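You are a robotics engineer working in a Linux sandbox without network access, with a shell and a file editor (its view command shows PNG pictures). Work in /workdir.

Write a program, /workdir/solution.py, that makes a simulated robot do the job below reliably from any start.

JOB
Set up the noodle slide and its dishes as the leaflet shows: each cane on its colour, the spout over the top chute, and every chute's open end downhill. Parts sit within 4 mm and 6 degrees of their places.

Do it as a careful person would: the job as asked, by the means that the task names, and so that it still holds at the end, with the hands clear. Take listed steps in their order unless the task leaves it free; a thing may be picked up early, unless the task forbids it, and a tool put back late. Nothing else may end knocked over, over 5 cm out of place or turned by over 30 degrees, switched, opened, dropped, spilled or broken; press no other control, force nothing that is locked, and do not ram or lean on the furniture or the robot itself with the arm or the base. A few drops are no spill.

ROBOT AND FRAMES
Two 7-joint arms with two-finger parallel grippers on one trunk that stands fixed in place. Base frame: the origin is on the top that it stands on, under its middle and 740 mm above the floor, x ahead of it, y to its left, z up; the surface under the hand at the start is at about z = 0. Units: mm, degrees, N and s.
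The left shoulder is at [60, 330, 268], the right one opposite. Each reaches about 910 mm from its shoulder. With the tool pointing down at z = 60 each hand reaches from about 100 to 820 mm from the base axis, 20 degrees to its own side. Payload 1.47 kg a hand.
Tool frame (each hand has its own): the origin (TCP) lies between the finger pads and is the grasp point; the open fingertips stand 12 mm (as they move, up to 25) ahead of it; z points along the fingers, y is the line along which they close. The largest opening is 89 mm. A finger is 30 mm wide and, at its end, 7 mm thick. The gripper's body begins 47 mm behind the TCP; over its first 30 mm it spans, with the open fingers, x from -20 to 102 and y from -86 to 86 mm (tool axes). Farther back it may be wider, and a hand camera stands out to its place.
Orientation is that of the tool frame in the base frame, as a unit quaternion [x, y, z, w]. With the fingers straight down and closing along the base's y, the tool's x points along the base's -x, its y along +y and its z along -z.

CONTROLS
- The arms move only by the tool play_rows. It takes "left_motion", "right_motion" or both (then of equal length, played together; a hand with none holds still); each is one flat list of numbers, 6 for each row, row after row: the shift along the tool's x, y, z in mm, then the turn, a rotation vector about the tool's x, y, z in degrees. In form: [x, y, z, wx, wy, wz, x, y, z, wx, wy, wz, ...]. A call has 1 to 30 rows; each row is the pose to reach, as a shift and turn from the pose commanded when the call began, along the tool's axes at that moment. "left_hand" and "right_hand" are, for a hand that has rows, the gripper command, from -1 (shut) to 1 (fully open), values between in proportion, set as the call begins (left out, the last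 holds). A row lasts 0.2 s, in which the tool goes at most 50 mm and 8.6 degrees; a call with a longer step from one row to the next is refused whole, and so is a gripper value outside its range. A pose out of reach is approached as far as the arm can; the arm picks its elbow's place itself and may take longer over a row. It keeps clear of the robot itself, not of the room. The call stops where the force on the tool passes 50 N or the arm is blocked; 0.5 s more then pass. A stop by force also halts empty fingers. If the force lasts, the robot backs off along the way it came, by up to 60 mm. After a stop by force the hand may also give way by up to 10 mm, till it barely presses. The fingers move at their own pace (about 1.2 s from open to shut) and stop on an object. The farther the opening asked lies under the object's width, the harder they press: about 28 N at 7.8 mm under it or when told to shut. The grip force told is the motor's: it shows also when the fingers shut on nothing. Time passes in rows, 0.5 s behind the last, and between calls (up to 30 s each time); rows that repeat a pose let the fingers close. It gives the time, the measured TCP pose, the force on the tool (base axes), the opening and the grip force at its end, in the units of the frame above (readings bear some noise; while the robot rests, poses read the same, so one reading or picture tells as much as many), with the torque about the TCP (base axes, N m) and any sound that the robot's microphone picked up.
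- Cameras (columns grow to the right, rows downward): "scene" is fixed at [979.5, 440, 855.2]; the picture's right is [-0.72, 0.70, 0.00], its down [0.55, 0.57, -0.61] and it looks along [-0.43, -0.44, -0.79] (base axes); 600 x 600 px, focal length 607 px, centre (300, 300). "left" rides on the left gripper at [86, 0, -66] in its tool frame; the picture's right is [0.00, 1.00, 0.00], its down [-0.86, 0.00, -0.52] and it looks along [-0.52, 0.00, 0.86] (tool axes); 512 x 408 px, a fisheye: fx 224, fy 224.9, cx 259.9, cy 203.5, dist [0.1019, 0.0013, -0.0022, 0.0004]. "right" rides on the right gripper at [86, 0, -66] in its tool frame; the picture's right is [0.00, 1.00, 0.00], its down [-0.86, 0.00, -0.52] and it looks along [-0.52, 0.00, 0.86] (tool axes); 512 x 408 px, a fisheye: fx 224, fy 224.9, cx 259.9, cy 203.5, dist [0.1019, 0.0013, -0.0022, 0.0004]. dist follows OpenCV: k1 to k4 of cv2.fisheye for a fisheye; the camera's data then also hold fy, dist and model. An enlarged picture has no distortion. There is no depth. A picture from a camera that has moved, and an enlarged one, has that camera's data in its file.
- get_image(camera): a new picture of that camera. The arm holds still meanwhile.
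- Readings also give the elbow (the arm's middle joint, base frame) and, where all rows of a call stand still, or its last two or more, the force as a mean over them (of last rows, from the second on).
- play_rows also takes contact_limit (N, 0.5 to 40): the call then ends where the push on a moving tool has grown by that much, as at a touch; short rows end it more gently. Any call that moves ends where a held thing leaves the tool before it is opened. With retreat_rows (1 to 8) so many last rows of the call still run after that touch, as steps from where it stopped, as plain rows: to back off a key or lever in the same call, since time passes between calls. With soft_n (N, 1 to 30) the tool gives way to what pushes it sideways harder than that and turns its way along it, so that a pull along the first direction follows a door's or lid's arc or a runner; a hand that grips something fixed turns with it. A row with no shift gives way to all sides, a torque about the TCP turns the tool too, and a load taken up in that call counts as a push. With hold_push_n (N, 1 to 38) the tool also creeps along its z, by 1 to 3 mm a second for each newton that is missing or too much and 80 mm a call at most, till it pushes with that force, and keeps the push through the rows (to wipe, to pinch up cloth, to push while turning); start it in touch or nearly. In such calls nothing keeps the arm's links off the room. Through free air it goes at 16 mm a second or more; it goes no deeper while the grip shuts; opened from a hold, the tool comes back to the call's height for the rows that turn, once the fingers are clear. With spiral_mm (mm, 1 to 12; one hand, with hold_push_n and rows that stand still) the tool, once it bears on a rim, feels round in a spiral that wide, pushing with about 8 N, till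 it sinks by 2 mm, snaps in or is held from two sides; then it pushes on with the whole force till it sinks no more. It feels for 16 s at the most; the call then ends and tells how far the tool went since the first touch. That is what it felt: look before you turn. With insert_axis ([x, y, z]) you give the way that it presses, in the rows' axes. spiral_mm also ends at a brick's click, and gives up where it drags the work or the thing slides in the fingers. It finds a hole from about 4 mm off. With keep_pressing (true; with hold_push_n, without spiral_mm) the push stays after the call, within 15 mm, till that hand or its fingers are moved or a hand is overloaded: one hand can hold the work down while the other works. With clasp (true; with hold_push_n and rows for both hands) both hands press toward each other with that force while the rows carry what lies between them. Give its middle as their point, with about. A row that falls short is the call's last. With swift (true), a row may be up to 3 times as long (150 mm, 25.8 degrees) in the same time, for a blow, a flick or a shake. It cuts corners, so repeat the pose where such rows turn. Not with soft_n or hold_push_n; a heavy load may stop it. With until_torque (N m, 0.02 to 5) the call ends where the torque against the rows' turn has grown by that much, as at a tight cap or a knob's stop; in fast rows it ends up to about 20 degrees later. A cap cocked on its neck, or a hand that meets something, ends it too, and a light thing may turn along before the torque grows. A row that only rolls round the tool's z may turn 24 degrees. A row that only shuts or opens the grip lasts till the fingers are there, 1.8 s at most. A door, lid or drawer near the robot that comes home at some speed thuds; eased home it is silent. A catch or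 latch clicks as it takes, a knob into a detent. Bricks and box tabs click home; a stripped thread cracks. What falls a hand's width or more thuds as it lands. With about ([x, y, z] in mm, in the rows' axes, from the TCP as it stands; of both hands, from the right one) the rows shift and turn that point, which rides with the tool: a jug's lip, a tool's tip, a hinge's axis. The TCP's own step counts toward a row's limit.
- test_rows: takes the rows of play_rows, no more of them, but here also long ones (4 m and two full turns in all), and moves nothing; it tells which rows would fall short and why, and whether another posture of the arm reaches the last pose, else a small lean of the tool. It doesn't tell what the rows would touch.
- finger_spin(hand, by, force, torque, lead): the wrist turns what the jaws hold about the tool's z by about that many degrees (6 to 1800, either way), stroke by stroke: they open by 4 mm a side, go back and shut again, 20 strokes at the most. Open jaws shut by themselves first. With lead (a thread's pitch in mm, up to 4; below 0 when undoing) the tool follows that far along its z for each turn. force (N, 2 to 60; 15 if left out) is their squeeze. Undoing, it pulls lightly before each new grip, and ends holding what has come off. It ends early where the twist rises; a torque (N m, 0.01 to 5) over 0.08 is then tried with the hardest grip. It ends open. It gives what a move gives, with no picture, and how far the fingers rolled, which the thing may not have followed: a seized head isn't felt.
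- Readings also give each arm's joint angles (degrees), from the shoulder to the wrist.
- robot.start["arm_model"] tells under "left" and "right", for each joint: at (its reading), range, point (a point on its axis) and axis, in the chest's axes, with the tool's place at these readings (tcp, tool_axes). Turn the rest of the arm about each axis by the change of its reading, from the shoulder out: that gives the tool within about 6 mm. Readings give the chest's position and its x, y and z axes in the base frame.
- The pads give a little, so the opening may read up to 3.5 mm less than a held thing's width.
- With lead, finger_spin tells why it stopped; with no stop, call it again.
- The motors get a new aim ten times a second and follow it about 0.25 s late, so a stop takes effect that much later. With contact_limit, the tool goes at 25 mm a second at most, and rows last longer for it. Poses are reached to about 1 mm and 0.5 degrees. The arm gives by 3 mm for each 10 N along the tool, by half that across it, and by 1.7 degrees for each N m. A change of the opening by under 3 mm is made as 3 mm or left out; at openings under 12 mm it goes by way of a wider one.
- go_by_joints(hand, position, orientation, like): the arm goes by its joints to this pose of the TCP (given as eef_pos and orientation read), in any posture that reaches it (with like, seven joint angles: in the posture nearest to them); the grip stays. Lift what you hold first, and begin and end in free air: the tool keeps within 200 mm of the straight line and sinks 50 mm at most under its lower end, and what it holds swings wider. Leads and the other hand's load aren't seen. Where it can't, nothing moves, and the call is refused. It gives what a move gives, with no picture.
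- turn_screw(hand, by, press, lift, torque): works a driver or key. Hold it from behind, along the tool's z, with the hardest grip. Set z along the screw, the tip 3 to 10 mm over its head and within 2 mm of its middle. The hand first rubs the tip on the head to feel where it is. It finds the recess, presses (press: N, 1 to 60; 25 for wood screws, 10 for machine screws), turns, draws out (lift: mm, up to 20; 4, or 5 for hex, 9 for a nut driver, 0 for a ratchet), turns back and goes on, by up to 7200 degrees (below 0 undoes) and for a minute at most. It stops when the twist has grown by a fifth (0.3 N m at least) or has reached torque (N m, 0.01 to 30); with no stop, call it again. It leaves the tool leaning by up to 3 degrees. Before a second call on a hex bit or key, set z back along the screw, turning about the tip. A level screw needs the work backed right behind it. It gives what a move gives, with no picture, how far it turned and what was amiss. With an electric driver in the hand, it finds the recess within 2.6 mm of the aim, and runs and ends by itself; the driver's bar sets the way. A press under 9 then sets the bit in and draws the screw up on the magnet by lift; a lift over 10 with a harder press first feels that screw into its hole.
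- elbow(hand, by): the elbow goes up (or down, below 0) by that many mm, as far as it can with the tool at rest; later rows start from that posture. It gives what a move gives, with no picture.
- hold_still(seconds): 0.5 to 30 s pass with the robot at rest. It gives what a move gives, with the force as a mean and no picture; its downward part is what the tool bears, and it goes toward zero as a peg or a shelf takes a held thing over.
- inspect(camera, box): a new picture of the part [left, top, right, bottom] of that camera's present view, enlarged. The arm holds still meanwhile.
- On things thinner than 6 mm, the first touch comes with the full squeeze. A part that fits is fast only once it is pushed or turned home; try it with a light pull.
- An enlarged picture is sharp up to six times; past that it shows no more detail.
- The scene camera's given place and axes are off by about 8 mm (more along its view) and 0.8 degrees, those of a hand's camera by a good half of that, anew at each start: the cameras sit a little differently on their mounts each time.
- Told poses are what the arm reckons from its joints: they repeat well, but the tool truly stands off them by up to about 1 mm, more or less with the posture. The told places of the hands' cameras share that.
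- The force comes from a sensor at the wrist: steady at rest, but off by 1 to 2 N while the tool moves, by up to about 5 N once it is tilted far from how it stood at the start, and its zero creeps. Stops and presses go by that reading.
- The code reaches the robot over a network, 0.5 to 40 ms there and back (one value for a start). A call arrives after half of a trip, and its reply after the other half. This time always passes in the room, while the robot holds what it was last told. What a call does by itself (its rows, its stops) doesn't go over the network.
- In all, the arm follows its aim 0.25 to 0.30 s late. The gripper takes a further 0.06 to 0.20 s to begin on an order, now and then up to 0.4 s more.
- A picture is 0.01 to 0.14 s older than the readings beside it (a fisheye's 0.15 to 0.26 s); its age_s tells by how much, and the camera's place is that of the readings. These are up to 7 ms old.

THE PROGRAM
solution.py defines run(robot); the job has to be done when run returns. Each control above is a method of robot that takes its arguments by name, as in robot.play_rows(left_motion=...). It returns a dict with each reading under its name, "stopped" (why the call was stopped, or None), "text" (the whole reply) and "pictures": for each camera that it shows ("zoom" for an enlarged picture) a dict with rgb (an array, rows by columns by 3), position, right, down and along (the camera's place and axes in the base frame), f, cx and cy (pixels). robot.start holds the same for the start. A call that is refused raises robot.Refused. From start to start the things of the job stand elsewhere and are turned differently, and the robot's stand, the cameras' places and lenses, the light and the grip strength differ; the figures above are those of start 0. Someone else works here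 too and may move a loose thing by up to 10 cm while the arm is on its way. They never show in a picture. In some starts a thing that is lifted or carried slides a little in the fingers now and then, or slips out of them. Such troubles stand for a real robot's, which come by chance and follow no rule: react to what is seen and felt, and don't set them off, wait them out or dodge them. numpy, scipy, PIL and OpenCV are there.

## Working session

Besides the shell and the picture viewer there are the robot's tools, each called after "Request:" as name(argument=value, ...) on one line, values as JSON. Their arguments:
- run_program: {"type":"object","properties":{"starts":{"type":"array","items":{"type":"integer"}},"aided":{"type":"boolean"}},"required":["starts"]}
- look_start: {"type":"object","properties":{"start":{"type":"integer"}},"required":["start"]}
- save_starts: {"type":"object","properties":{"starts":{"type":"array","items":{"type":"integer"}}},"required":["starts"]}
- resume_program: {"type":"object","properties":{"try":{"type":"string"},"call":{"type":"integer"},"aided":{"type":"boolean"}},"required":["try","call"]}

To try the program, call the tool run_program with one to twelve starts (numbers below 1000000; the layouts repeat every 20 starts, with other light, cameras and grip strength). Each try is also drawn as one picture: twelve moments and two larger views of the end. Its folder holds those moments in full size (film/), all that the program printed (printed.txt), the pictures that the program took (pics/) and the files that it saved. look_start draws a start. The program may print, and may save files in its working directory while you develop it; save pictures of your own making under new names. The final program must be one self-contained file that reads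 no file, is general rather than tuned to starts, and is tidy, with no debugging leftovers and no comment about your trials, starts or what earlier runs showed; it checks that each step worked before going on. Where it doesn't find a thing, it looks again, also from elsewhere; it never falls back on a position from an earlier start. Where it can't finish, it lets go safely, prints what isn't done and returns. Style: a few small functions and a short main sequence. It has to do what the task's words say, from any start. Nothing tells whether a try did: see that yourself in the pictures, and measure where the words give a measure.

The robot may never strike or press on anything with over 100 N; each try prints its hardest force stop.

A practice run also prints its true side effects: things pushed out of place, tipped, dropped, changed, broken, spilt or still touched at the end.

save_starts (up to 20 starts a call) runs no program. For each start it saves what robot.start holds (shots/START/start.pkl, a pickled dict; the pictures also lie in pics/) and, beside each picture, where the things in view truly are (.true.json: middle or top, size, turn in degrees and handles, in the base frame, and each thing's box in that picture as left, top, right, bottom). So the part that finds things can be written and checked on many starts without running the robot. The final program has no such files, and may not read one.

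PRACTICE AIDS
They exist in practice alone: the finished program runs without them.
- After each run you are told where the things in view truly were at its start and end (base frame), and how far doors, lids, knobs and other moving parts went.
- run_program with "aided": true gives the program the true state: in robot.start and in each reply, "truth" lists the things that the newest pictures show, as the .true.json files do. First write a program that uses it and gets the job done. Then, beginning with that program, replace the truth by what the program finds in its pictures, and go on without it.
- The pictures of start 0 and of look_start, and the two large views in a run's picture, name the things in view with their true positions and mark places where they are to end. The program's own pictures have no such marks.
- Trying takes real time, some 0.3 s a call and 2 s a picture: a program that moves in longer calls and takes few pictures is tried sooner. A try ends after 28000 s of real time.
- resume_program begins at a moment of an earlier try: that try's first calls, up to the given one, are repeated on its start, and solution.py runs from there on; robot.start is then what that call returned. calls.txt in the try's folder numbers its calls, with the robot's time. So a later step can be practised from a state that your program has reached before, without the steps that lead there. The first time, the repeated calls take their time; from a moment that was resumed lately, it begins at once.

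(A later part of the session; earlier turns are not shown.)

```bash
cd /workdir && wc -l src/*.py && cat src/a_shapes.py src/b_parts.py
```

```text
  282 src/a_shapes.py
  182 src/b_parts.py
  318 src/c_vision.py
  169 src/d_robot.py
  205 src/e_plan.py
  287 src/f_table.py
  232 src/g_steps.py
 1675 total
"""Sets up the noodle slide and its dishes, in the order of the leaflet.

Every thing has a small solid model. The models are matched to the pictures to
find the things and to calibrate the cameras, and they keep the hands clear.
Poses are 4 x 4 matrices in the base frame; units are mm, degrees and N.
"""
import heapq
import itertools
from collections import Counter, defaultdict, namedtuple
from contextlib import suppress
from functools import cached_property, lru_cache

import cv2
import numpy as np
from numpy.linalg import inv, norm
from scipy.optimize import least_squares
from scipy.spatial import KDTree
from scipy.spatial.transform import Rotation


# ---------------------------------------------------------------- geometry

def unit(v):
    return np.asarray(v, float) / (norm(v, axis=-1, keepdims=True) + 1e-12)


def pose(shift=(0, 0, 0), turn=(0, 0, 0)):
    """The pose with this position and rotation vector."""
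    matrix = np.eye(4)
    matrix[:3, :3] = cv2.Rodrigues(np.radians(np.asarray(turn, float)))[0]
    matrix[:3, 3] = shift
    return matrix


def spin(angle):
    return pose(turn=(0, 0, angle))


def pitch(angle):
    return pose(turn=(0, angle, 0))


def along_z(distance):
    return pose((0, 0, distance))


def as_row(matrix):
    """Position and rotation vector of a pose."""
    return np.r_[matrix[:3, 3], Rotation.from_matrix(matrix[:3, :3]).as_rotvec(degrees=True)]


def apply(matrix, points):
    return np.asarray(points) @ matrix[:3, :3].T + matrix[:3, 3]


def angle_between(a, b):
    return np.degrees(np.arccos(np.clip(unit(a) @ unit(b), -1, 1)))


def gap(a, b):
    """How far apart two poses are."""
    return norm(a[:3, 3] - b[:3, 3])


def is_near(a, b, distance, angle):
    return gap(a, b) < distance and norm(as_row(inv(a) @ b)[3:]) < angle


def nearest_turn(goal, at):
    """The goal, turned about its own axis to come as near to the pose at as it can."""
    change = inv(goal) @ at
    return goal @ spin(np.degrees(np.arctan2(change[1, 0] - change[0, 1], change[0, 0] + change[1, 1])))


def ball(centre, radius):
    return centre + radius * unit(grid(*[range(-2, 3)] * 3))


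def spaced(low, high, step):
    """The middles of equal pieces, at most step long, of an interval."""
    count = max(1, int(np.ceil((high - low) / step)))
    return low + (np.arange(count) + 0.5) * (high - low) / count


def grid(*axes):
    return np.stack(np.meshgrid(*axes, indexing="ij"), -1).reshape(-1, len(axes))


def radials(radius, step):
    """Level unit vectors to points about step apart round a circle."""
    angles = spaced(0, 2 * np.pi, min(step / radius, 0.8))
    return np.c_[np.cos(angles), np.sin(angles), 0 * angles]


# ---------------------------------------------------------------- solid models

UP = np.array([0.0, 0.0, 1.0])


class Solid:
    """A box, or what a box holds of a tube about its z axis.

    colours: of the outside, and of the ends and the bore.
    lines: the outlines that show in a picture: (t)op, (b)ottom, (s)ides.
    """

    def __init__(self, colours, low, high, lines="", outer=0, bore=0, at=np.eye(4)):
        self.skin, self.cut = colours.split()[0], colours.split()[-1]
        self.low, self.high = np.array(low, float), np.array(high, float)
        self.lines, self.outer, self.bore = lines, outer, bore
        self.at, self.into = at, inv(at)

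    def moved(self, change):
        return Solid(f"{self.skin} {self.cut}", self.low, self.high, self.lines, self.outer, self.bore, change @ self.at)

    def _place(self, points, extra):
        """Rows of each point that lies in the box, in the shape's frame, and its extra."""
        keep = ((points > self.low - 1e-6) & (points < self.high + 1e-6)).all(1)
        extra = np.broadcast_to(extra, (len(points), np.shape(extra)[-1]))
        return np.c_[apply(self.at, points), extra][keep]

    def edges(self, step):
        """Rows of point and direction along the ends' outlines."""
        turned = self.at[:3, :3].T
        for end, z in (("b", self.low[2]), ("t", self.high[2])):
            if end not in self.lines:
                continue
            for radius in filter(None, (self.outer, self.bore)):
                out = radials(radius, step)
                yield self._place(radius * out + z * UP, np.cross(UP, out) @ turned)
            for x, y, _ in () if self.outer else (self.low, self.high):
                yield self._place(grid(spaced(self.low[0], self.high[0], step), y, z), turned[0])
                yield self._place(grid(x, spaced(self.low[1], self.high[1], step), z), turned[1])

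    def flanks(self, eye, step):
        """Rows of point and direction along a tube's sides, as seen from eye."""
        x, y, _ = apply(self.into, eye)
        if "s" in self.lines and np.hypot(x, y) > self.outer:
            heights = spaced(self.low[2], self.high[2], step)
            for side in (-1, 1):
                a = np.arctan2(y, x) + side * np.arccos(self.outer / np.hypot(x, y))
                line = grid(self.outer * np.cos(a), self.outer * np.sin(a), heights)
                yield self._place(line, self.at[:3, 2])

    def surface(self, step):
        """Rows of point and colour number all over the solid."""
        skin, cut = [list(COLOURS).index(self.skin)], [list(COLOURS).index(self.cut)]
        spans = [np.linspace(a, b, int((b - a) / step) + 2) for a, b in zip(self.low, self.high)]
        if not self.outer:
            points = grid(*spans)
            yield self._place(points[((points == self.low) | (points == self.high)).any(1)], cut)
            return
        rings = [(self.outer, z, skin) for z in spaced(self.low[2], self.high[2], step)]
        rings += [(self.bore, z, cut) for z in spans[2] if self.bore]
        rings += [(r, z, cut) for r in spaced(self.bore, self.outer, step) for z in spans[2][[0, -1]]]
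        for radius, z, colour in rings:
            yield self._place(radius * radials(radius, step) + z * UP, colour)

    def distance(self, points):
        """How far points lie outside the solid; below 0 inside it."""
        local = apply(self.into, points).T
        beyond = np.maximum(self.low[:, None] - local, local - self.high[:, None])
        if self.outer:
            radius = np.hypot(local[0], local[1])
            wall = np.maximum(radius - self.outer, self.bore - radius if self.bore else -np.inf)
            beyond = np.array([np.maximum(wall, beyond[:2].max(0)), beyond[2]])
        return norm(np.maximum(beyond, 0), axis=0) + np.minimum(beyond.max(0), 0)

    def hides(self, points, eye, graze=0.3):
        """Which of the sight lines from points to eye pass through the solid."""
        start = apply(self.into, points).T
        way = apply(self.into, eye)[:, None] - start + 1e-9
        a, b = (self.low[:, None] + graze - start) / way, (self.high[:, None] - graze - start) / way
        enter, leave = np.minimum(a, b).max(0).clip(0), np.maximum(a, b).min(0).clip(None, 1)
        if not self.outer:
            return enter < leave
        speed = way[0] ** 2 + way[1] ** 2
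        middle = -(start[0] * way[0] + start[1] * way[1]) / speed
        miss = start[0] ** 2 + start[1] ** 2 - middle ** 2 * speed
        outer, inner = (np.sqrt(np.maximum(r ** 2 - miss, 0) / speed)
                        for r in (self.outer - graze, self.bore + graze))
        enter, leave = np.maximum(enter, middle - outer), np.minimum(leave, middle + outer)
        return (enter < leave) & ((enter < middle - inner) | (leave > middle + inner))


def tube(colours, radius, bottom, top, lines="", bore=0, at=np.eye(4)):
    return Solid(colours, (-radius, -radius, bottom), (radius, radius, top), lines, radius, bore, at)


def shuffled(rows):
    """The rows in an order in which any first few are a fair sample."""
    return np.random.default_rng(0).permutation(np.vstack(list(rows)))


class Shape:
    """Solids that make up a thing; step is the spacing of the points taken on them."""

    def __init__(self, solids, step=2.5):
        self.solids, self.step = solids, step
        corners = np.vstack([apply(s.at, grid(*zip(s.low, s.high))) for s in solids])
        self.middle, self.half_size = (corners.max(0) + corners.min(0)) / 2, np.ptp(corners, axis=0) / 2
        self.radius = norm(corners - self.middle, axis=1).max()

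    @cached_property
    def surface(self):
        return shuffled(rows for s in self.solids for rows in s.surface(1.5 * self.step))

    @cached_property
    def edges(self):
        return [rows for s in self.solids for rows in s.edges(self.step)]

    def moved(self, change):
        return Shape([solid.moved(change) for solid in self.solids], self.step)

    def turns(self, distance):
        """The turns about its own axes that move its farthest points by distance."""
        return np.degrees(distance / np.sqrt(self.half_size @ self.half_size - self.half_size ** 2))

    def outline(self, eye):
        return shuffled(self.edges + [rows for s in self.solids for rows in s.flanks(eye, self.step)])

    def facing(self, eye, count):
        """Of count surface rows, the third that faces eye most squarely."""
        rows = self.surface[:count]
        rise = self.distance(rows[:, :3] + unit(eye - rows[:, :3]))
        return rows[np.argsort(-rise)[:count // 3]]

    def distance(self, points):
        return np.min([s.distance(points) for s in self.solids], 0)


class Thing:
    def __init__(self, kind, at=np.eye(4), shape=None):
        self.kind, self.pose, self.shape = kind, at, shape or SHAPES[kind]

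    @property
    def middle(self):
        return apply(self.pose, self.shape.middle)

    @property
    def points(self):
        return apply(self.pose, self.shape.surface[:, :3])

    @property
    def bottom(self):
        return self.points[:, 2].min()

    @property
    def lean(self):
        return angle_between(self.pose[:3, 2], UP)

    def copy(self, at=None):
        return Thing(self.kind, self.pose if at is None else at, self.shape)

    def resting(self, attitude, place):
        """A copy in this attitude with its middle over place, and its lowest point at place's height."""
        turned = self.copy(attitude)
        return self.copy(pose(place - np.r_[turned.middle[:2], turned.bottom]) @ attitude)

    def around(self, margin):
        return np.vstack([ball(point, margin) for point in self.points[:40]])

    def clashes(self, others):
        """Whether the thing would be inside one of the others, or be the double of one."""
        points = apply(self.pose, self.shape.surface[:100, :3]) + 4.5 * UP
        for other in others:
            if norm(other.middle - self.middle) < other.shape.radius + self.shape.radius:
                apart = np.sort(other.shape.distance(apply(inv(other.pose), points)))
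                if apart[12] < 0.5 or (other.kind == self.kind and apart[45] < 7):
                    return True
        return False

    def hides(self, points, eye):
        hidden = np.zeros(len(points), bool)
        towards = self.middle - eye
        near = towards @ towards - (unit(points - eye) @ towards) ** 2 < self.shape.radius ** 2
        if near.any():
            into = inv(self.pose)
            points, eye = apply(into, points[near]), apply(into, eye)
            hidden[near] = np.any([s.hides(points, eye) for s in self.shape.solids], 0)
        return hidden


# ---------------------------------------------------------------- the kit

# Against the base's cream rings: the middle and the spread of warmth and hue, and how warmth grows with hue.
COLOURS = {
    "green": (0.28, -0.58, 0.25, 0.23, -0.55),
    "blue": (-0.58, 0.13, 0.3, 0.12, 0),
    "red": (0.66, 0.62, 0.37, 0.23, 0),
    "yellow": (1.02, -0.57, 0.27, 0.27, -1.5),
    "white": (-0.08, 0.12, 0.22, 0.07, 0),
    "cream": (0.09, 0.0, 0.22, 0.07, 0),
    "wicker": (0.36, -0.02, 0.28, 0.08, 0),
    "brown": (0.15, 0.26, 0.22, 0.07, 0),
    "any": (0, 0, 9, 9, 0),
}
CANE_LENGTH = {"yellow": 50, "blue": 95, "red": 140, "white": 180}
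BOARD_TOP, TRAY_TOP, PIN_LENGTH = 16, 6, 12
# Places on the base. Each pair of pegs is listed in the way the water runs.
PEGS = {"white": [(-107, 80)], "red": [(-29, 80), (51, 80)],
        "blue": [(103, 55), (103, -25)], "yellow": [(79, -77), (-1, -77)]}
RINGS = {"basin": [(-76, -61)], "cup": [(-27, 20), (43, 0)], "pot": [(-97, 27)]}
RING_BORE = {"basin": 36.5, "cup": 23.5, "pot": 19.5}
# Where the trays have sockets for the parts with pins.
SOCKETS = {"chute": [pose((x, 0, 7)) @ spin(90) for x in (-16, 52, 120)], "spout": [pose((-106, -10, 7))]}
TRAYS = {"spout": "dish tray", "chute": "cane tray"}
TROUGH = pose((0, 0, 47.7), (0, 4, 0))


def base_shape():
    solids = [Solid("brown", (-135, -115, 0), (135, 115, BOARD_TOP))]
    for colour, places in PEGS.items():
        for x, y in places:
            at = pose((x, y, BOARD_TOP))
            solids += [tube(colour, 16.9, -1, 0.1, "t", at=at), tube("cream", 6, 0, 17, "s", at=at),
                       tube("cream", 4.2, 17, 20, at=at)]
    for kind, bore in RING_BORE.items():
        solids += [tube("cream", bore + 4.1, 0, 6, "t", bore, pose((x, y, BOARD_TOP))) for x, y in RINGS[kind]]
    return Shape(solids, 3.5)


def tray_shape(pegs, sockets):
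    solids = [Solid("any", (-160, -125, 0), (160, 125, TRAY_TOP))]
    solids += [Solid("any", (*corner, 0), (160, 125, 10), "t", at=spin(angle))
               for corner in ((156, -125), (-160, 121)) for angle in (0, 180)]
    solids += [tube("any", 5, TRAY_TOP, 22, "ts", at=pose((x, y, 0))) for x, y in pegs]
    solids += [tube("any", 13, -1, PIN_LENGTH, "ts", 7, at) for at in sockets]
    return Shape(solids, 3.5)


def cane_shape(colour):
    length = CANE_LENGTH[colour]
    low, high = length / 2 - 7, length / 2 + 7
    return Shape([tube("green cream", 11.9, 0, 1, "b", 6.3), tube("green", 12, 1, low, "s", 6.3),
                  tube(colour, 12.2, low, high, "tbs"), tube("green", 12, high, length - 1, "s", 6.3),
                  tube("cream", 11.6, length - 1, length, "t", 6.3)], 2)


def bowl(colour, *radii):
    """A flaring dish, from its radius up to each of four heights."""
    (foot, low), *steps = radii
    walls = [tube(colour, radius, bottom, top, "tbs" * (top == steps[-1][1]), radius - 2.8)
             for (_, bottom), (radius, top) in zip(radii, steps)]
    return Shape([tube(colour, foot, 0, low, "b", foot - 3), tube(colour, foot - 3, 0, 3),
                  tube(colour, foot - 2.9, 3, low, "tb", foot - 3), *walls])


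def beaker(colour, radius, height, *decoration):
    """A glazed dish with bevelled edges, whose foot mirrors what it stands on."""
    bore, foot = radius - 3, f"cream {colour}"
    return Shape([tube(colour, bore, 0, 3), tube(foot, radius, 0.7, 2, "b"), tube(foot, radius, 2, 7, "s", bore),
                  tube(colour, radius, 7, height - 1, "s", bore),
                  tube(colour, radius - 0.6, height - 1, height, "t", bore), *decoration], 2)


def pin(at=np.eye(4)):
    return [tube("cream", 4.2, 0, 2.5, "b", at=at), tube("cream", 6, 2.5, PIN_LENGTH, "ts", at=at)]


def chute_shape():
    """A half pipe that falls towards its open end, at +x, on two legs with pins."""
    pipe = TROUGH @ pitch(90)
    solids = [Solid("green cream", (0, -20.3, -90), (20.3, 20.3, 90), "ts", 20.3, 16.7, pipe),
              Solid("cream", (0, -20, -90), (20, 20, -86), "b", 20, 0, pipe),
              Solid("cream", (-90, -20.3, 0), (90, -16.7, 4), "t", at=TROUGH),
              Solid("cream", (-90, 16.7, 0), (90, 20.3, 4), "t", at=TROUGH),
              Solid("cream", (-90, -20, 0), (-86, 20, 4), "t", at=TROUGH)]
    for x, top in ((-40, 32), (40, 26.5)):
        solids += [tube("cream", 10, PIN_LENGTH, top, "bs", at=pose((x, 0, 0))), *pin(pose((x, 0, 0)))]
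    return Shape(solids)


def either_way_up(middle):
    return [np.eye(4), along_z(2 * middle) @ pitch(180)]


def both_ends(width, low, high):
    return [Hold(width, along_z(high), high - low), Hold(width, along_z(low) @ pitch(180), high - low)]


def lengthwise(length):
    """Holds across both ends, for a part that lies."""
    return [Hold(length, pose((5, 0, length / 2)) @ pitch(90) @ spin(angle), 10) for angle in (-90, 90)]


SHAPES = {
    "base": base_shape(),
    "leaflet": Shape([Solid("any", (-300, -210, -2), (0, 210, 0), "t", at=pitch(60)),
                      Solid("any", (-187, -210, 0), (0, 210, 1), "t")], 5),
    "dish tray": tray_shape([(-115, 85)], SOCKETS["spout"]),
    "cane tray": tray_shape([*grid(-125, (-100, -20, 60)), *grid(-80, (-60, 20, 100))],
                            [at @ pose((x, 0, 0)) for at in SOCKETS["chute"] for x in (-40, 40)]),
    "basin": bowl("blue", (36, 6), (42, 11), (45, 14.5), (47.8, 34)),
    "basket": bowl("wicker", (28, 6), (34, 12), (37, 17), (39.8, 44)),
    "cup": beaker("white", 23, 46, tube("any", 23.05, 21.7, 39.5, "tb", 21.5)),
    "pot": beaker("red", 19, 32),
    "lid": Shape([tube("cream", 15, 0, 7, "bs"), tube("cream", 20, 7, 12, "tbs"),
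                  tube("cream", 7, 12, 27, "tbs")], 1.5),
    "chute": chute_shape(),
    "spout": Shape([*pin(), tube("green", 21, 12, 16, "bs"), tube("green", 21, 16, 58, "ts", 18),
                    tube("cream", 4.2, 20, 52, "ts", at=pose((0, 0, 33), (0, 96, 0)))], 2),
    **{colour + " cane": cane_shape(colour) for colour in CANE_LENGTH},
}
# The parts whose turn about their own axis matters.
KEYED = ("chute", "spout")
# The changes of pose after which a part looks much the same.
LOOK_ALIKES = {"chute": [TROUGH @ spin(angle) @ inv(TROUGH) for angle in (0, 180)],
               "spout": [end @ spin(angle) for end in either_way_up(35) for angle in range(0, 360, 10)],
               "cup": either_way_up(23), "pot": either_way_up(16)}
# A strip by which jaws can take a part: the width there, a pose at its end, how far it runs down from that,
# and how much of it the fingers have to cover.
Hold = namedtuple("Hold", "width end length cover", defaults=[9])
HOLDS = {
    "basin": [Hold(6, pose((0, 45.3, 34)), 19, 15)],
    "basket": both_ends(80, 17, 44),
    "cup": both_ends(46, 0, 46) + lengthwise(46),
    "pot": both_ends(38, 0, 32) + lengthwise(32),
    "lid": [Hold(14, along_z(27), 15), *both_ends(40, 7, 12)],
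    "chute": [Hold(40, along_z(52), 16),
              *(Hold(9, pose((0, 0, 47.7), (-35, 0, 0)) @ pose((0, 15.3, 9)) @ spin(a), 17, 15) for a in (0, 180)),
              *(Hold(20, pose((-40, 0, 7)) @ pitch(180) @ spin(a), 20) for a in (-90, 90)),
              *(Hold(24, TROUGH @ pose((-78, 20 * side, -8.2), (-90 * side, 0, 0)) @ spin(a), 40, 26)
                for side in (-1, 1) for a in (0, 180))],
    "spout": [*both_ends(42, 12, 58), *lengthwise(58), Hold(12, pitch(180), 12, 8)],
    **{colour + " cane": [Hold(24, along_z(length), length)] for colour, length in CANE_LENGTH.items()},
}
CAMERA_SHAPE = Shape([Solid("any", (0, -8, -132), (80, 8, -88)), Solid("any", (73, -16, -106), (112, 16, -60))], 5)


def finger_reach(opening):
    """How far the fingertips stand ahead of the tool's origin."""
    return 25 - 13 * ((opening - 10) / 78.5) ** 2


@lru_cache(None)
def hand_shape(opening):
    """The gripper and wrist in the tool's frame."""
    pad, tip = opening / 2, finger_reach(opening)
    solids = [Solid("any", (-22, -53, -80), (24, 53, -46)), Solid("any", (-37, -55, -170), (37, 55, -80)),
              Solid("any", (-55, -16, -130), (0, 16, -80)), tube("any", 46, -295, -170)]
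    for at in (spin(0), spin(180)):
        solids += [Solid("any", (-15.5, pad, tip - 46), (15.5, pad + 7, tip), at=at),
                   Solid("any", (-10, pad + 7, tip - 46), (10, pad + 15, tip - 9), at=at),
                   Solid("any", (-14, pad - 2, -80), (14, pad + 30, tip - 43), at=at),
                   Solid("any", (-14, pad, -90), (14, 53 + 0.85 * pad, tip - 55), at=at)]
    return Shape(solids, 5)


def leaflet_steps():
    """Each step's part, its pose on the base, and how deep it sinks into its seat."""
    for kind, ring, height, depth in (("basin", "basin", 0, 6), ("basket", "basin", 3, 25), ("cup", "cup", 0, 6),
                                      ("pot", "pot", 0, 6), ("lid", "pot", 25, 7)):
        yield from (Step(kind, pose((x, y, BOARD_TOP + height)), depth) for x, y in RINGS[ring])
    for colour, length in CANE_LENGTH.items():
        pegs = np.array(PEGS[colour])
        yield from (Step(colour + " cane", pose((x, y, BOARD_TOP)), 20) for x, y in pegs)
        x, y = pegs[-1] - pegs[0]
        seat = pose((*pegs.mean(0), BOARD_TOP + length - PIN_LENGTH)) @ spin(np.degrees(np.arctan2(y, x)))
        yield Step("spout" if colour == "white" else "chute", seat, PIN_LENGTH)


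Step = namedtuple("Step", "kind seat depth")
STEPS = list(leaflet_steps())
```

```bash
cd /workdir && cat src/c_vision.py src/d_robot.py
```

```text
# ---------------------------------------------------------------- pictures

DIRECTIONS = 12


class Offset:
    """A small correction to a camera's told pose."""

    def __init__(self):
        self.pose = np.eye(4)


def told_pose(picture):
    matrix = pose(picture["position"])
    matrix[:3, :3] = np.c_[picture["right"], picture["down"], picture["along"]]
    return matrix


class Camera:
    """A camera's lens, its seat on what carries it, and its tint for cream."""

    def __init__(self, picture, carrier):
        self.picture, self.seat = picture, inv(carrier) @ told_pose(picture)
        self.mount, self.cream = Offset(), np.float32([0.35, -0.1])

    def box(self, carrier, points):
        """The part of the camera's whole picture that holds these points."""
        seen = unit(apply(inv(carrier @ self.seat @ self.mount.pose), points))
        angle = np.arccos(seen[:, 2:]).clip(0, 1.2)
        fisheye = self.picture.get("dist")
        out = angle + fisheye[0] * angle ** 3 if fisheye is not None else np.tan(angle)
        pixels = unit(seen[:, :2]) * out * self.picture["f"] + (self.picture["cx"], self.picture["cy"])
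        corners = np.clip([pixels.min(0), pixels.max(0)], 0, self.picture["rgb"].shape[1::-1])
        return [int(value) for value in corners.flat]


class View:
    """An enlarged picture, with the robot's own parts as they stood when it was taken."""

    def __init__(self, picture, camera, robot_parts):
        self.told, self.camera, self.robot_parts = told_pose(picture), camera, robot_parts
        self.mount, self.offset = camera.mount, Offset()
        self.focal = picture["f"]
        self.lens = np.array([[self.focal, 0, picture["cx"] - 0.5], [0, self.focal, picture["cy"] - 0.5], [0, 0, 1]])
        self.image = cv2.GaussianBlur(picture["rgb"].astype(np.float32), (0, 0), 0.8)
        self.size = np.array(self.image.shape[1::-1])
        self._edge_maps = {}

    @property
    def pose(self):
        return self.told @ self.mount.pose @ self.offset.pose

    @property
    def eye(self):
        return self.pose[:3, 3]

    def scale(self, points):
        """Pixels to the mm at these points."""
        return self.focal / apply(inv(self.pose), points)[..., 2].clip(20)

    def project(self, points):
        seen = apply(inv(self.pose), points) @ self.lens.T
        return seen[..., :2] / seen[..., 2:].clip(1)

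    def across(self, points, directions):
        """Unit normals, in the picture, of lines through points."""
        return unit((self.project(points + 0.1 * directions) - self.project(points))[:, ::-1] * (-1, 1))

    def frames(self, points):
        pixels = self.project(points)
        return ((pixels > 3) & (pixels < self.size - 4)).all(-1)

    def hidden(self, points, things):
        return np.any([thing.hides(points, self.eye) for thing in things], 0)

    def sample(self, pixels):
        return cv2.remap(self.image, pixels.astype(np.float32), None, cv2.INTER_CUBIC,
                         borderMode=cv2.BORDER_REPLICATE)

    @cached_property
    def colour_maps(self):
        """For each colour and pixel, from 0 to 255, how well they agree."""
        warmth, hue = np.moveaxis(tints(self.image) - self.camera.cream, -1, 0)
        misfits = [((warmth - w - slope * (hue - h)) / w_spread) ** 2 + ((hue - h) / h_spread) ** 2
                   for w, h, w_spread, h_spread, slope in COLOURS.values()]
        return np.uint8(255 / (1 + (np.array(misfits) / 2.5) ** 2))

    def edge_maps(self, slack):
        """For each direction and pixel, from 0 to 255, how clear an edge lies within slack pixels."""
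        if not self._edge_maps:
            level = np.log(self.image + 20)
            dx, dy = (cv2.Sobel(level, -1, *order, scale=1 / 8) for order in ((1, 0), (0, 1)))
            angles = np.arange(DIRECTIONS, dtype=np.float32) * np.pi / DIRECTIONS
            slopes = np.array([norm(dx * np.cos(a) + dy * np.sin(a), axis=-1) for a in angles])
            clear = (slopes - 1.5 * np.roll(slopes, DIRECTIONS // 2, 0)).clip(0) ** 2
            self._edge_maps[0] = np.uint8(255 * clear / (clear + 0.035 ** 2))
        if slack not in self._edge_maps:
            disc = cv2.getStructuringElement(cv2.MORPH_ELLIPSE, (2 * slack + 1,) * 2)
            self._edge_maps[slack] = np.array([cv2.dilate(m, disc) for m in self._edge_maps[0]])
        return self._edge_maps[slack]


def tints(image):
    """Warmth, which changes much with the light, and hue from green to purple, which changes little."""
    return np.log(np.float32(image) + 6) @ np.float32([(0.62, 0.78), (0.16, -1.4), (-0.78, 0.62)])


def seen_rows(thing, view, rows, others):
    """Those of a thing's model rows that the view shows, and their share of the ones facing it."""
    rows = rows[~thing.hides(apply(thing.pose, rows[:, :3]), view.eye)]
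    if others is None:
        return rows, 1.0
    points = apply(thing.pose, rows[:, :3])
    shown = view.frames(points)
    shown[shown] = ~view.hidden(points[shown], [t for t in others if t is not thing] + view.robot_parts)
    return rows[shown], shown.sum() / max(len(shown), 1)


class Pattern:
    """The edges and colours that a thing would show in one view, to be tried at nearby poses."""

    def __init__(self, thing, view, others, count):
        eye = apply(inv(thing.pose), view.eye)
        self.view, self.scale = view, view.scale(thing.middle)
        self.lines, self.share = seen_rows(thing, view, thing.shape.outline(eye)[:count], others)
        self.patches, _ = seen_rows(thing, view, thing.shape.facing(eye, count), others)
        normals = view.across(apply(thing.pose, self.lines[:, :3]), self.lines[:, 3:] @ thing.pose[:3, :3].T)
        self.directions = np.rint(np.arctan2(normals[:, 1], normals[:, 0]) * DIRECTIONS / np.pi) % DIRECTIONS

    def _look_up(self, maps, layers, points, poses):
        """For each pose, the maps' mean over the points that are in the picture, and their share."""
        cameras = np.float32(self.view.lens @ inv(self.view.pose)[:3] @ poses).reshape(-1, 4)
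        seen = (cameras @ np.float32(np.c_[points, np.ones(len(points))].T)).reshape(len(poses), 3, -1)
        x, y = np.int32(seen[:, :2] / seen[:, 2:].clip(1) + 0.5).transpose(1, 0, 2)
        width, height = self.view.image.shape[1::-1]
        inside = (x > 0) & (x < width) & (y > 0) & (y < height)
        values = maps.take((np.int32(layers) * height + y) * width + x, mode="clip") * inside
        count = inside.sum(1)
        return values.sum(1) / (255 * count.clip(1)), count / max(len(points), 1)

    def edges(self, poses, slack):
        maps = self.view.edge_maps(min(int(slack * self.scale + 0.5), 20))
        return self._look_up(maps, self.directions, self.lines[:, :3], poses)

    def colours(self, poses):
        return 0.25 + 0.75 * self._look_up(self.view.colour_maps, self.patches[:, 3], self.patches[:, :3], poses)[0]

    def scores(self, poses, slack):
        """How well the view bears out each pose (0 to 1) with edges up to slack mm off, and how much it shows."""
        edges, framed = self.edges(poses, slack)
        return edges * self.colours(poses), self.share * framed


def scores(patterns, poses, slack):
    """The views' mean score for each pose, less for a pose that they hardly show."""
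    merits, shares = np.array([pattern.scores(poses, slack) for pattern in patterns]).swapaxes(0, 1)
    shown = shares.sum(0)
    return (merits * shares).sum(0) / np.maximum(shown, min(2, shown.max()) + 1e-6)


def match(thing, views, others):
    """How well the views bear out a thing's pose, and how many whole views of it they amount to."""
    patterns = [Pattern(thing, view, others, 400) for view in views]
    return scores(patterns, thing.pose[None], 0.8)[0], sum(pattern.share for pattern in patterns)


def edge_errors(thing, view, others, reach):
    """Outline points, how far (mm) the picture's nearest edge lies from each, and in which direction."""
    rows = thing.shape.outline(apply(inv(thing.pose), view.eye))
    rows, _ = seen_rows(thing, view, rows[view.frames(apply(thing.pose, rows[:, :3]))][:700], others)
    if len(rows) < 8:
        return None
    points = apply(thing.pose, rows[:, :3])
    pixels, normals = view.project(points), view.across(points, rows[:, 3:] @ thing.pose[:3, :3].T)
    rates = np.stack([((view.project(points + 0.1 * axis) - pixels) * normals).sum(1) for axis in np.eye(3)], 1) * 10
    scale = norm(rates, axis=1)
    span = np.ceil(reach * np.median(scale)) + 2
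    steps = np.arange(-span, span + 0.1, 0.5)
    probes = pixels[:, None] + steps[:, None] * normals[:, None]
    profile = sum(view.sample(probes + k * normals[:, None, ::-1] * (-1, 1)) for k in (-1.2, 0, 1.2)) / 3
    slope = norm(profile[:, 2:] - profile[:, :-2], axis=2) / (profile.mean((1, 2))[:, None] + 20)
    before, here, after, steps = slope[:, :-2], slope[:, 1:-1], slope[:, 2:], steps[2:-2]
    merit = ((here > before) & (here >= after) & (here > 0.02)) * here / (here + 0.06)
    best = np.arange(len(points)), (merit * np.exp(-1.5 * (steps / span) ** 2)).argmax(1)
    bend = np.maximum(2 * here[best] - before[best] - after[best], 1e-6)
    found = steps[best[1]] + (0.25 * (after[best] - before[best]) / bend).clip(-0.5, 0.5)
    return points, rates / scale[:, None], found / scale, merit[best] / (0.15 ** 2 + (0.3 / scale) ** 2)


def fit(things, views, free, others, reaches=(2, 1.5, 1, 0.8)):
    """Moves things and camera offsets till the outlines lie on the pictures' edges.

    free gives, for each that may move, how far it may be off along and about its own axes.
    """
    slots = {item: slice(6 * i, 6 * i + 6) for i, item in enumerate(free)}
    stiffness = np.concatenate(list(free.values())).clip(1e-3) ** -2.0
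    moved = np.zeros(len(stiffness))
    for reach in reaches:
        normal, pull = np.diag(stiffness), -stiffness * moved
        for thing, view in itertools.product(things, views):
            measured = edge_errors(thing, view, others, reach)
            if measured is None:
                continue
            points, ways, errors, weights = measured
            weights = weights * min(1, 40 / len(points)) / (1 + (2.5 * errors / reach) ** 2)
            slopes = np.zeros((len(points), len(moved)))
            for item, frame, sign in ((thing, thing.pose, 1), (view.mount, view.pose, -1), (view.offset, view.pose, -1)):
                if item in slots:
                    levers = np.radians(np.cross(points - frame[:3, 3], ways))
                    slopes[:, slots[item]] = sign * np.c_[ways @ frame[:3, :3], levers @ frame[:3, :3]]
            normal += slopes.T @ (weights[:, None] * slopes)
            pull += slopes.T @ (weights * errors)
        step = np.linalg.solve(normal, pull)
        moved += step
        for item, slot in slots.items():
            item.pose = item.pose @ pose(step[slot][:3], step[slot][3:])


def home_in(thing, views, others, spread, slacks=(3, 2, 1)):
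    """Moves a thing to the best of many poses tried within spread (along and about its own axes)."""
    random, spread = np.random.default_rng(0), np.array(spread, float)
    for slack in slacks:
        patterns = [Pattern(thing, view, others, 200) for view in views]
        for _ in range(2):
            trials = random.normal(size=(250, 6)) * spread * random.random((250, 2)).repeat(3, 1)
            pivots = random.random((250, 1)) * 2 * thing.shape.middle[2]
            moves = np.tile(np.eye(4), (250, 1, 1))
            moves[:, :3, :3] = Rotation.from_rotvec(trials[:, 3:], degrees=True).as_matrix()
            moves[:, :3, 3] = trials[:, :3] + pivots * (UP - moves[:, :3, 2])
            poses = np.vstack([thing.pose @ moves, [thing.pose]])
            merit = scores(patterns, poses, slack) + scores(patterns, poses, slack / 3)
            thing.pose = poses[merit.argmax()]
            spread *= 0.75
    return merit.max() / 2


def guesses(model, attitudes, views, spots, known=()):
    """The likeliest poses, with their scores, of a thing like model that rests on one of these spots."""
    tiles = np.unique((spots[:, :2] - spots[:, :2].min(0)) // 150, axis=0, return_inverse=True)[1].ravel()
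    for tile in range(tiles.max() + 1):
        centre = spots[tiles == tile].mean(0)
        shifts = spots[tiles == tile] - centre
        probes = spots[tiles == tile] + min(model.shape.middle[2], 25) * UP
        shown = {view: view.frames(probes) & ~view.hidden(probes, [*known, *view.robot_parts]) for view in views}
        near = [view for view in views if shown[view].any()]
        promise = 0
        for tried, attitude in enumerate(shuffled([attitudes])):
            if not near or (tried > 7 and promise < 0.3):
                break
            thing = model.resting(attitude, centre)
            poses = np.tile(thing.pose, (len(shifts), 1, 1))
            poses[:, :3, 3] += shifts
            patterns = [Pattern(thing, view, None, 90) for view in near]
            for pattern in patterns:
                pattern.share = 0.2 + 0.8 * shown[pattern.view]
            merit = scores(patterns, poses, 3.5)
            promise = max(promise, merit.max())
            for _ in range(3):
                best = merit.argmax()
                yield merit[best], model.copy(poses[best].copy())
                merit[norm(shifts - shifts[best], axis=1) < 18] = 0


def distinct(ranked, count, known=()):
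    """The best few of (score, thing) pairs, without near repeats and those that clash with known things."""
    kept = []
    for _, thing in sorted(ranked, key=lambda pair: -pair[0]):
        new = all(norm(thing.middle - k.middle) > 14 or norm(thing.pose[:3, :3] - k.pose[:3, :3]) > 0.6 for k in kept)
        if new and not thing.clashes(known):
            kept.append(thing)
        if len(kept) == count:
            break
    return kept


def evidence(thing, views, others):
    """How much more of the pictures' edges a pose explains than it misses, weighted by how its colours agree."""
    at, patterns = thing.pose[None], [Pattern(thing, view, others, 400) for view in views]
    return sum(len(p.lines) * (p.edges(at, slack)[0] - 0.4) @ p.colours(at) for p in patterns for slack in (0.5, 1.3))


def refined(thing, views, others, slack, lean, alikes):
    """A copy of thing at the best pose within about slack mm and lean degrees, or at one that looks alike."""
    trial, leans = thing.copy(), np.minimum(thing.shape.turns(1.5 * slack)[:2], lean)
    home_in(trial, views, others, (slack, slack, slack, *leans, 3))
    fit([trial], views, {trial: (3, 3, 3, *leans, 3)}, others)
    if alikes and thing.kind in LOOK_ALIKES:
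        trial = max((thing.copy(trial.pose @ change) for change in LOOK_ALIKES[thing.kind]),
                    key=lambda alike: (alike.bottom > -4, evidence(alike, views, others)))
        fit([trial], views, {trial: (3, 3, 3, *leans, 8)}, others, (3, 2, 1.5, 1, 0.8))
    return trial


def slid(thing, tool):
    """The poses of a part that has slid down or swung in the fingers."""
    return [along_z(-drop) @ tool @ pitch(turn) @ inv(tool) @ thing.pose
            for drop, turn in ((6, 0), (12, 0), (18, 0), (25, 0), (8, 16), (8, -16), (22, 16), (22, -16))]


def tipped(thing):
    """The poses of a part whose foot stands on an edge."""
    top = along_z(2 * thing.shape.middle[2])
    return [thing.pose @ top @ pose(turn=14 * spin(angle)[:3, 0]) @ inv(top) for angle in range(0, 360, 72)]


def pin_down(thing, views, others, slack=4, known=False, rivals=()):
    """Makes a pose that is up to slack mm off exact, and tells how well the views bear it out.

    The thing keeps its lean, and if known its turn, unless another one or one of the rival poses is clearly better.
    """
    views = [view for view in views if view.frames(thing.middle)] or views
    others = [other for other in others if other is not thing]
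    weights = {refined(thing, views, others, slack, 0.3, not known): 1 if 2 < thing.lean < 178 else 1.12,
               refined(thing, views, others, slack, 12, True): 1,
               **{refined(thing.copy(at), views, others, 3, 4, False): 1 for at in rivals}}
    thing.pose = max(weights, key=lambda trial: weights[trial] * evidence(trial, views, others)).pose
    return match(thing, views, others)[0]


# ---------------------------------------------------------------- the robot

OPEN = 88.8
HEADROOM = 300
UPPER_ARM, FOREARM, WRIST_OFFSET, WRIST_DEPTH = 298, 351, 76, 247


class Setback(Exception):
    """Something went wrong that another try may mend."""


class Arm:
    def __init__(self, rig, name):
        self.rig, self.name, self.side = rig, name, 1 if name == "left" else -1
        self.shoulder = np.add(rig.state["chest position"], rig.state["arm_model"][name]["point"][0])
        self.park = self.tool(np.array([330, 520 * self.side, 360]), -UP, 50)
        self.aim, self.load, self.load_width = self.pose, None, 0

    @property
    def pose(self):
        turn = Rotation.from_quat(self.rig.state[self.name + "_orientation"]).as_rotvec(degrees=True)
        return pose(self.rig.state[self.name + "_eef_pos"], turn)

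    @property
    def opening(self):
        return self.rig.state[self.name + "_gripper_width"]

    @property
    def held(self):
        return self.load and self.load.copy(self.pose @ self.load.pose)

    def tool(self, position, direction, roll):
        """The pose that points in direction, with the camera rolled that far from the shoulder's side."""
        z = unit(direction)
        y = unit(np.cross(z, self.shoulder - position))
        matrix = pose(position)
        matrix[:3, :3] = np.c_[np.cross(y, z), y, z]
        return matrix @ spin(-self.side * roll)

    def roll(self, tools):
        x, y, _, _ = (inv(tools) @ np.r_[self.shoulder, 1]).T
        return np.degrees(np.arctan2(self.side * y, x)) % 360

    def strain(self, tools):
        """0 for a pose within easy reach, more near the arm's limits, and infinite beyond them."""
        x, y, z, _ = (inv(tools) @ np.r_[self.shoulder, 1]).T
        stretch = np.hypot(np.hypot(x, y) - WRIST_OFFSET, z + WRIST_DEPTH)
        wrist = (tools @ (0, 0, -200, 1)).T
        excess = np.clip([(stretch - 590) / 42, (260 - stretch) / 110, (abs(self.roll(tools) - 168) - 120) / 30,
                          (200 - np.hypot(x, y)) / 80, (300 - np.hypot(*wrist[:2])) / 70, (200 - wrist[0]) / 60,
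                          (-self.side * wrist[1] - 220) / 80], 0, None)
        return np.where(excess.max(0) > 1, np.inf, (excess ** 2).sum(0)).T

    def limbs(self, tool):
        """Points along the upper arm and the forearm, with the elbow up."""
        wrist = apply(tool, (*WRIST_OFFSET * unit(apply(inv(tool), self.shoulder)[:2]), -WRIST_DEPTH))
        stretch, out = norm(wrist - self.shoulder), unit(wrist - self.shoulder)
        along = (UPPER_ARM ** 2 - FOREARM ** 2 + stretch ** 2) / (2 * stretch)
        elbow = self.shoulder + along * out + np.sqrt(UPPER_ARM ** 2 - along ** 2) * unit(UP - out[2] * out)
        return np.vstack([np.linspace(self.shoulder, elbow, 8), np.linspace(elbow, wrist, 10)])

    def raised(self, tool, height):
        """The pose lifted to that height, or as near to it as the arm reaches."""
        lifted = (along_z(lift) @ tool for lift in np.arange(height - tool[2, 3], 0, -10))
        return next((higher for higher in lifted if self.strain(higher) < np.inf), tool)

    def viewpoint(self, target, lean, roll):
        """A pose over everything from which the camera sees target, with about this lean and roll."""
        options = grid(*[np.linspace(-1, 1, 11)] * 2, 1, range(50, 300, 45))
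        behind_lens = pitch(25) @ pose(-self.rig.cameras[self.name].seat[:3, 3])
        tools = np.array([self.tool(target + option[:3] * max(420 - target[2], 220), -option[:3], option[3])
                          for option in options]) @ behind_lens
        misses = norm((options - (*lean, 1, roll)) / (0.2, 0.2, 1, 60), axis=1) ** 2
        return tools[(2 * self.strain(tools) + misses + 50 * (tools[:, 2, 2] > -0.6)).argmin()]

    def way(self, start, end, step=42):
        """Poses at most step apart on a straight way that keeps the wrist within its range."""
        first, last = (np.r_[p[:3, 3], p[:3, 2], self.roll(p)] for p in (start, end))
        for count in itertools.count(int(gap(start, end) / step) + 1):
            poses = [self.tool(v[:3], v[3:6], v[6]) for v in np.linspace(first, last, count + 1)]
            if max(norm((b - a)[:3, :3]) for a, b in zip(poses, poses[1:])) < 0.18:
                return poses[1:]

    def path(self, corners, step):
        legs = [(start, end) for start, end in zip(corners, corners[1:]) if norm(end - start) > 0.01]
        return [tool for start, end in legs for tool in (*self.way(start, end, step), end)]

    def follow(self, poses, **options):
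        """Goes through the poses, and tells whether it reached the last.

        Rows count from the arm's aim, about which the measured pose scatters a little.
        """
        for first in range(0, len(poses), 30):
            part = poses[first:first + 30]
            drift = as_row(inv(self.aim) @ self.pose)
            drift *= 0.4 if norm(drift) < 1.5 else 1
            into = inv(self.aim @ pose(drift[:3], drift[3:]))
            rows = np.ravel([as_row(into @ target) for target in part]).tolist()
            reply = self.rig.call("play_rows", **{self.name + "_motion": rows}, **options)
            self.aim = part[-1]
            if self.load and (self.opening < self.load_width / 2 or "left the tool" in str(reply["stopped"])):
                self.load = None
                raise Setback("it slipped out of the fingers")
            if reply["stopped"] or not is_near(self.pose, part[-1], 7, 2.5):
                return False
        return True

    def slide(self, end, step=15, **options):
        return self.follow(self.way(self.pose, end, step) + [end], **options)

    def swing(self, end):
        """Goes to a nearby pose in free air by the joints, which undoes the twist that rows put into the arm."""
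        x, y, _ = apply(end, -WRIST_DEPTH * UP) - self.shoulder
        now = self.rig.state[self.name + "_joint angles"]
        like = [np.degrees(np.arctan2(-self.side * y, x)), now[1], 0, now[3], 0, now[5], self.roll(end) - 180]
        reply = self.rig.call("go_by_joints", hand=self.name, position=end[:3, 3].tolist(), like=np.array(like).tolist(),
                              orientation=Rotation.from_matrix(end[:3, :3]).as_quat().tolist())
        self.aim = end
        return not reply["stopped"]

    def travel(self, corners):
        poses = self.path([self.pose, *corners], 28 if self.load else 42)
        for free, (*part,) in itertools.groupby(poses, lambda tool: not self.load and tool[2, 3] > HEADROOM - 1):
            if free:
                hops = [hop for hop in part[-1:0:-7][::-1] if self.strain(hop) < np.inf]
                through = (self.pose[2, 3] > HEADROOM - 45 or self.follow(part[:1])) and all(map(self.swing, hops))
            else:
                through = self.follow(self.way(self.pose, part[0]) + part[1:])
            if not through:
                raise Setback(f"the {self.name} arm did not get through")

    def grip(self, opening):
        if abs(opening - self.opening) > 1:
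            self.rig.call("play_rows", **{self.name + "_motion": [0] * 6,
                                          self.name + "_hand": 2 * min(opening, OPEN) / OPEN - 1})


class Rig:
    """The robot with its newest readings."""

    def __init__(self, robot):
        self.robot, self.state = robot, dict(robot.start)
        self.arms = {name: Arm(self, name) for name in ("left", "right")}
        self.cameras = {name: Camera(robot.start["pictures"][name], self.carrier(name)) for name in (*self.arms, "scene")}

    def call(self, control, **arguments):
        try:
            reply = getattr(self.robot, control)(**arguments)
        except self.robot.Refused as refusal:
            raise Setback(f"the robot refused: {refusal}") from refusal
        self.state.update(reply)
        return reply

    def carrier(self, camera_name):
        return self.arms[camera_name].pose if camera_name in self.arms else np.eye(4)

    def look(self, points, *camera_names):
        """Enlarged views of these points, from those of the cameras that have them in sight."""
        views = []
        for name in camera_names:
            left, top, right, bottom = box = self.cameras[name].box(self.carrier(name), points)
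            if min(right - left, bottom - top) > 20:
                picture = self.call("inspect", camera=name, box=box)["pictures"]["zoom"]
                parts = [Thing("hand", arm.pose, hand_shape(round(arm.opening))) for arm in self.arms.values()]
                parts += [Thing("camera", arm.pose, CAMERA_SHAPE) for arm in self.arms.values() if arm.name != name]
                views.append(View(picture, self.cameras[name], parts))
        return views
```

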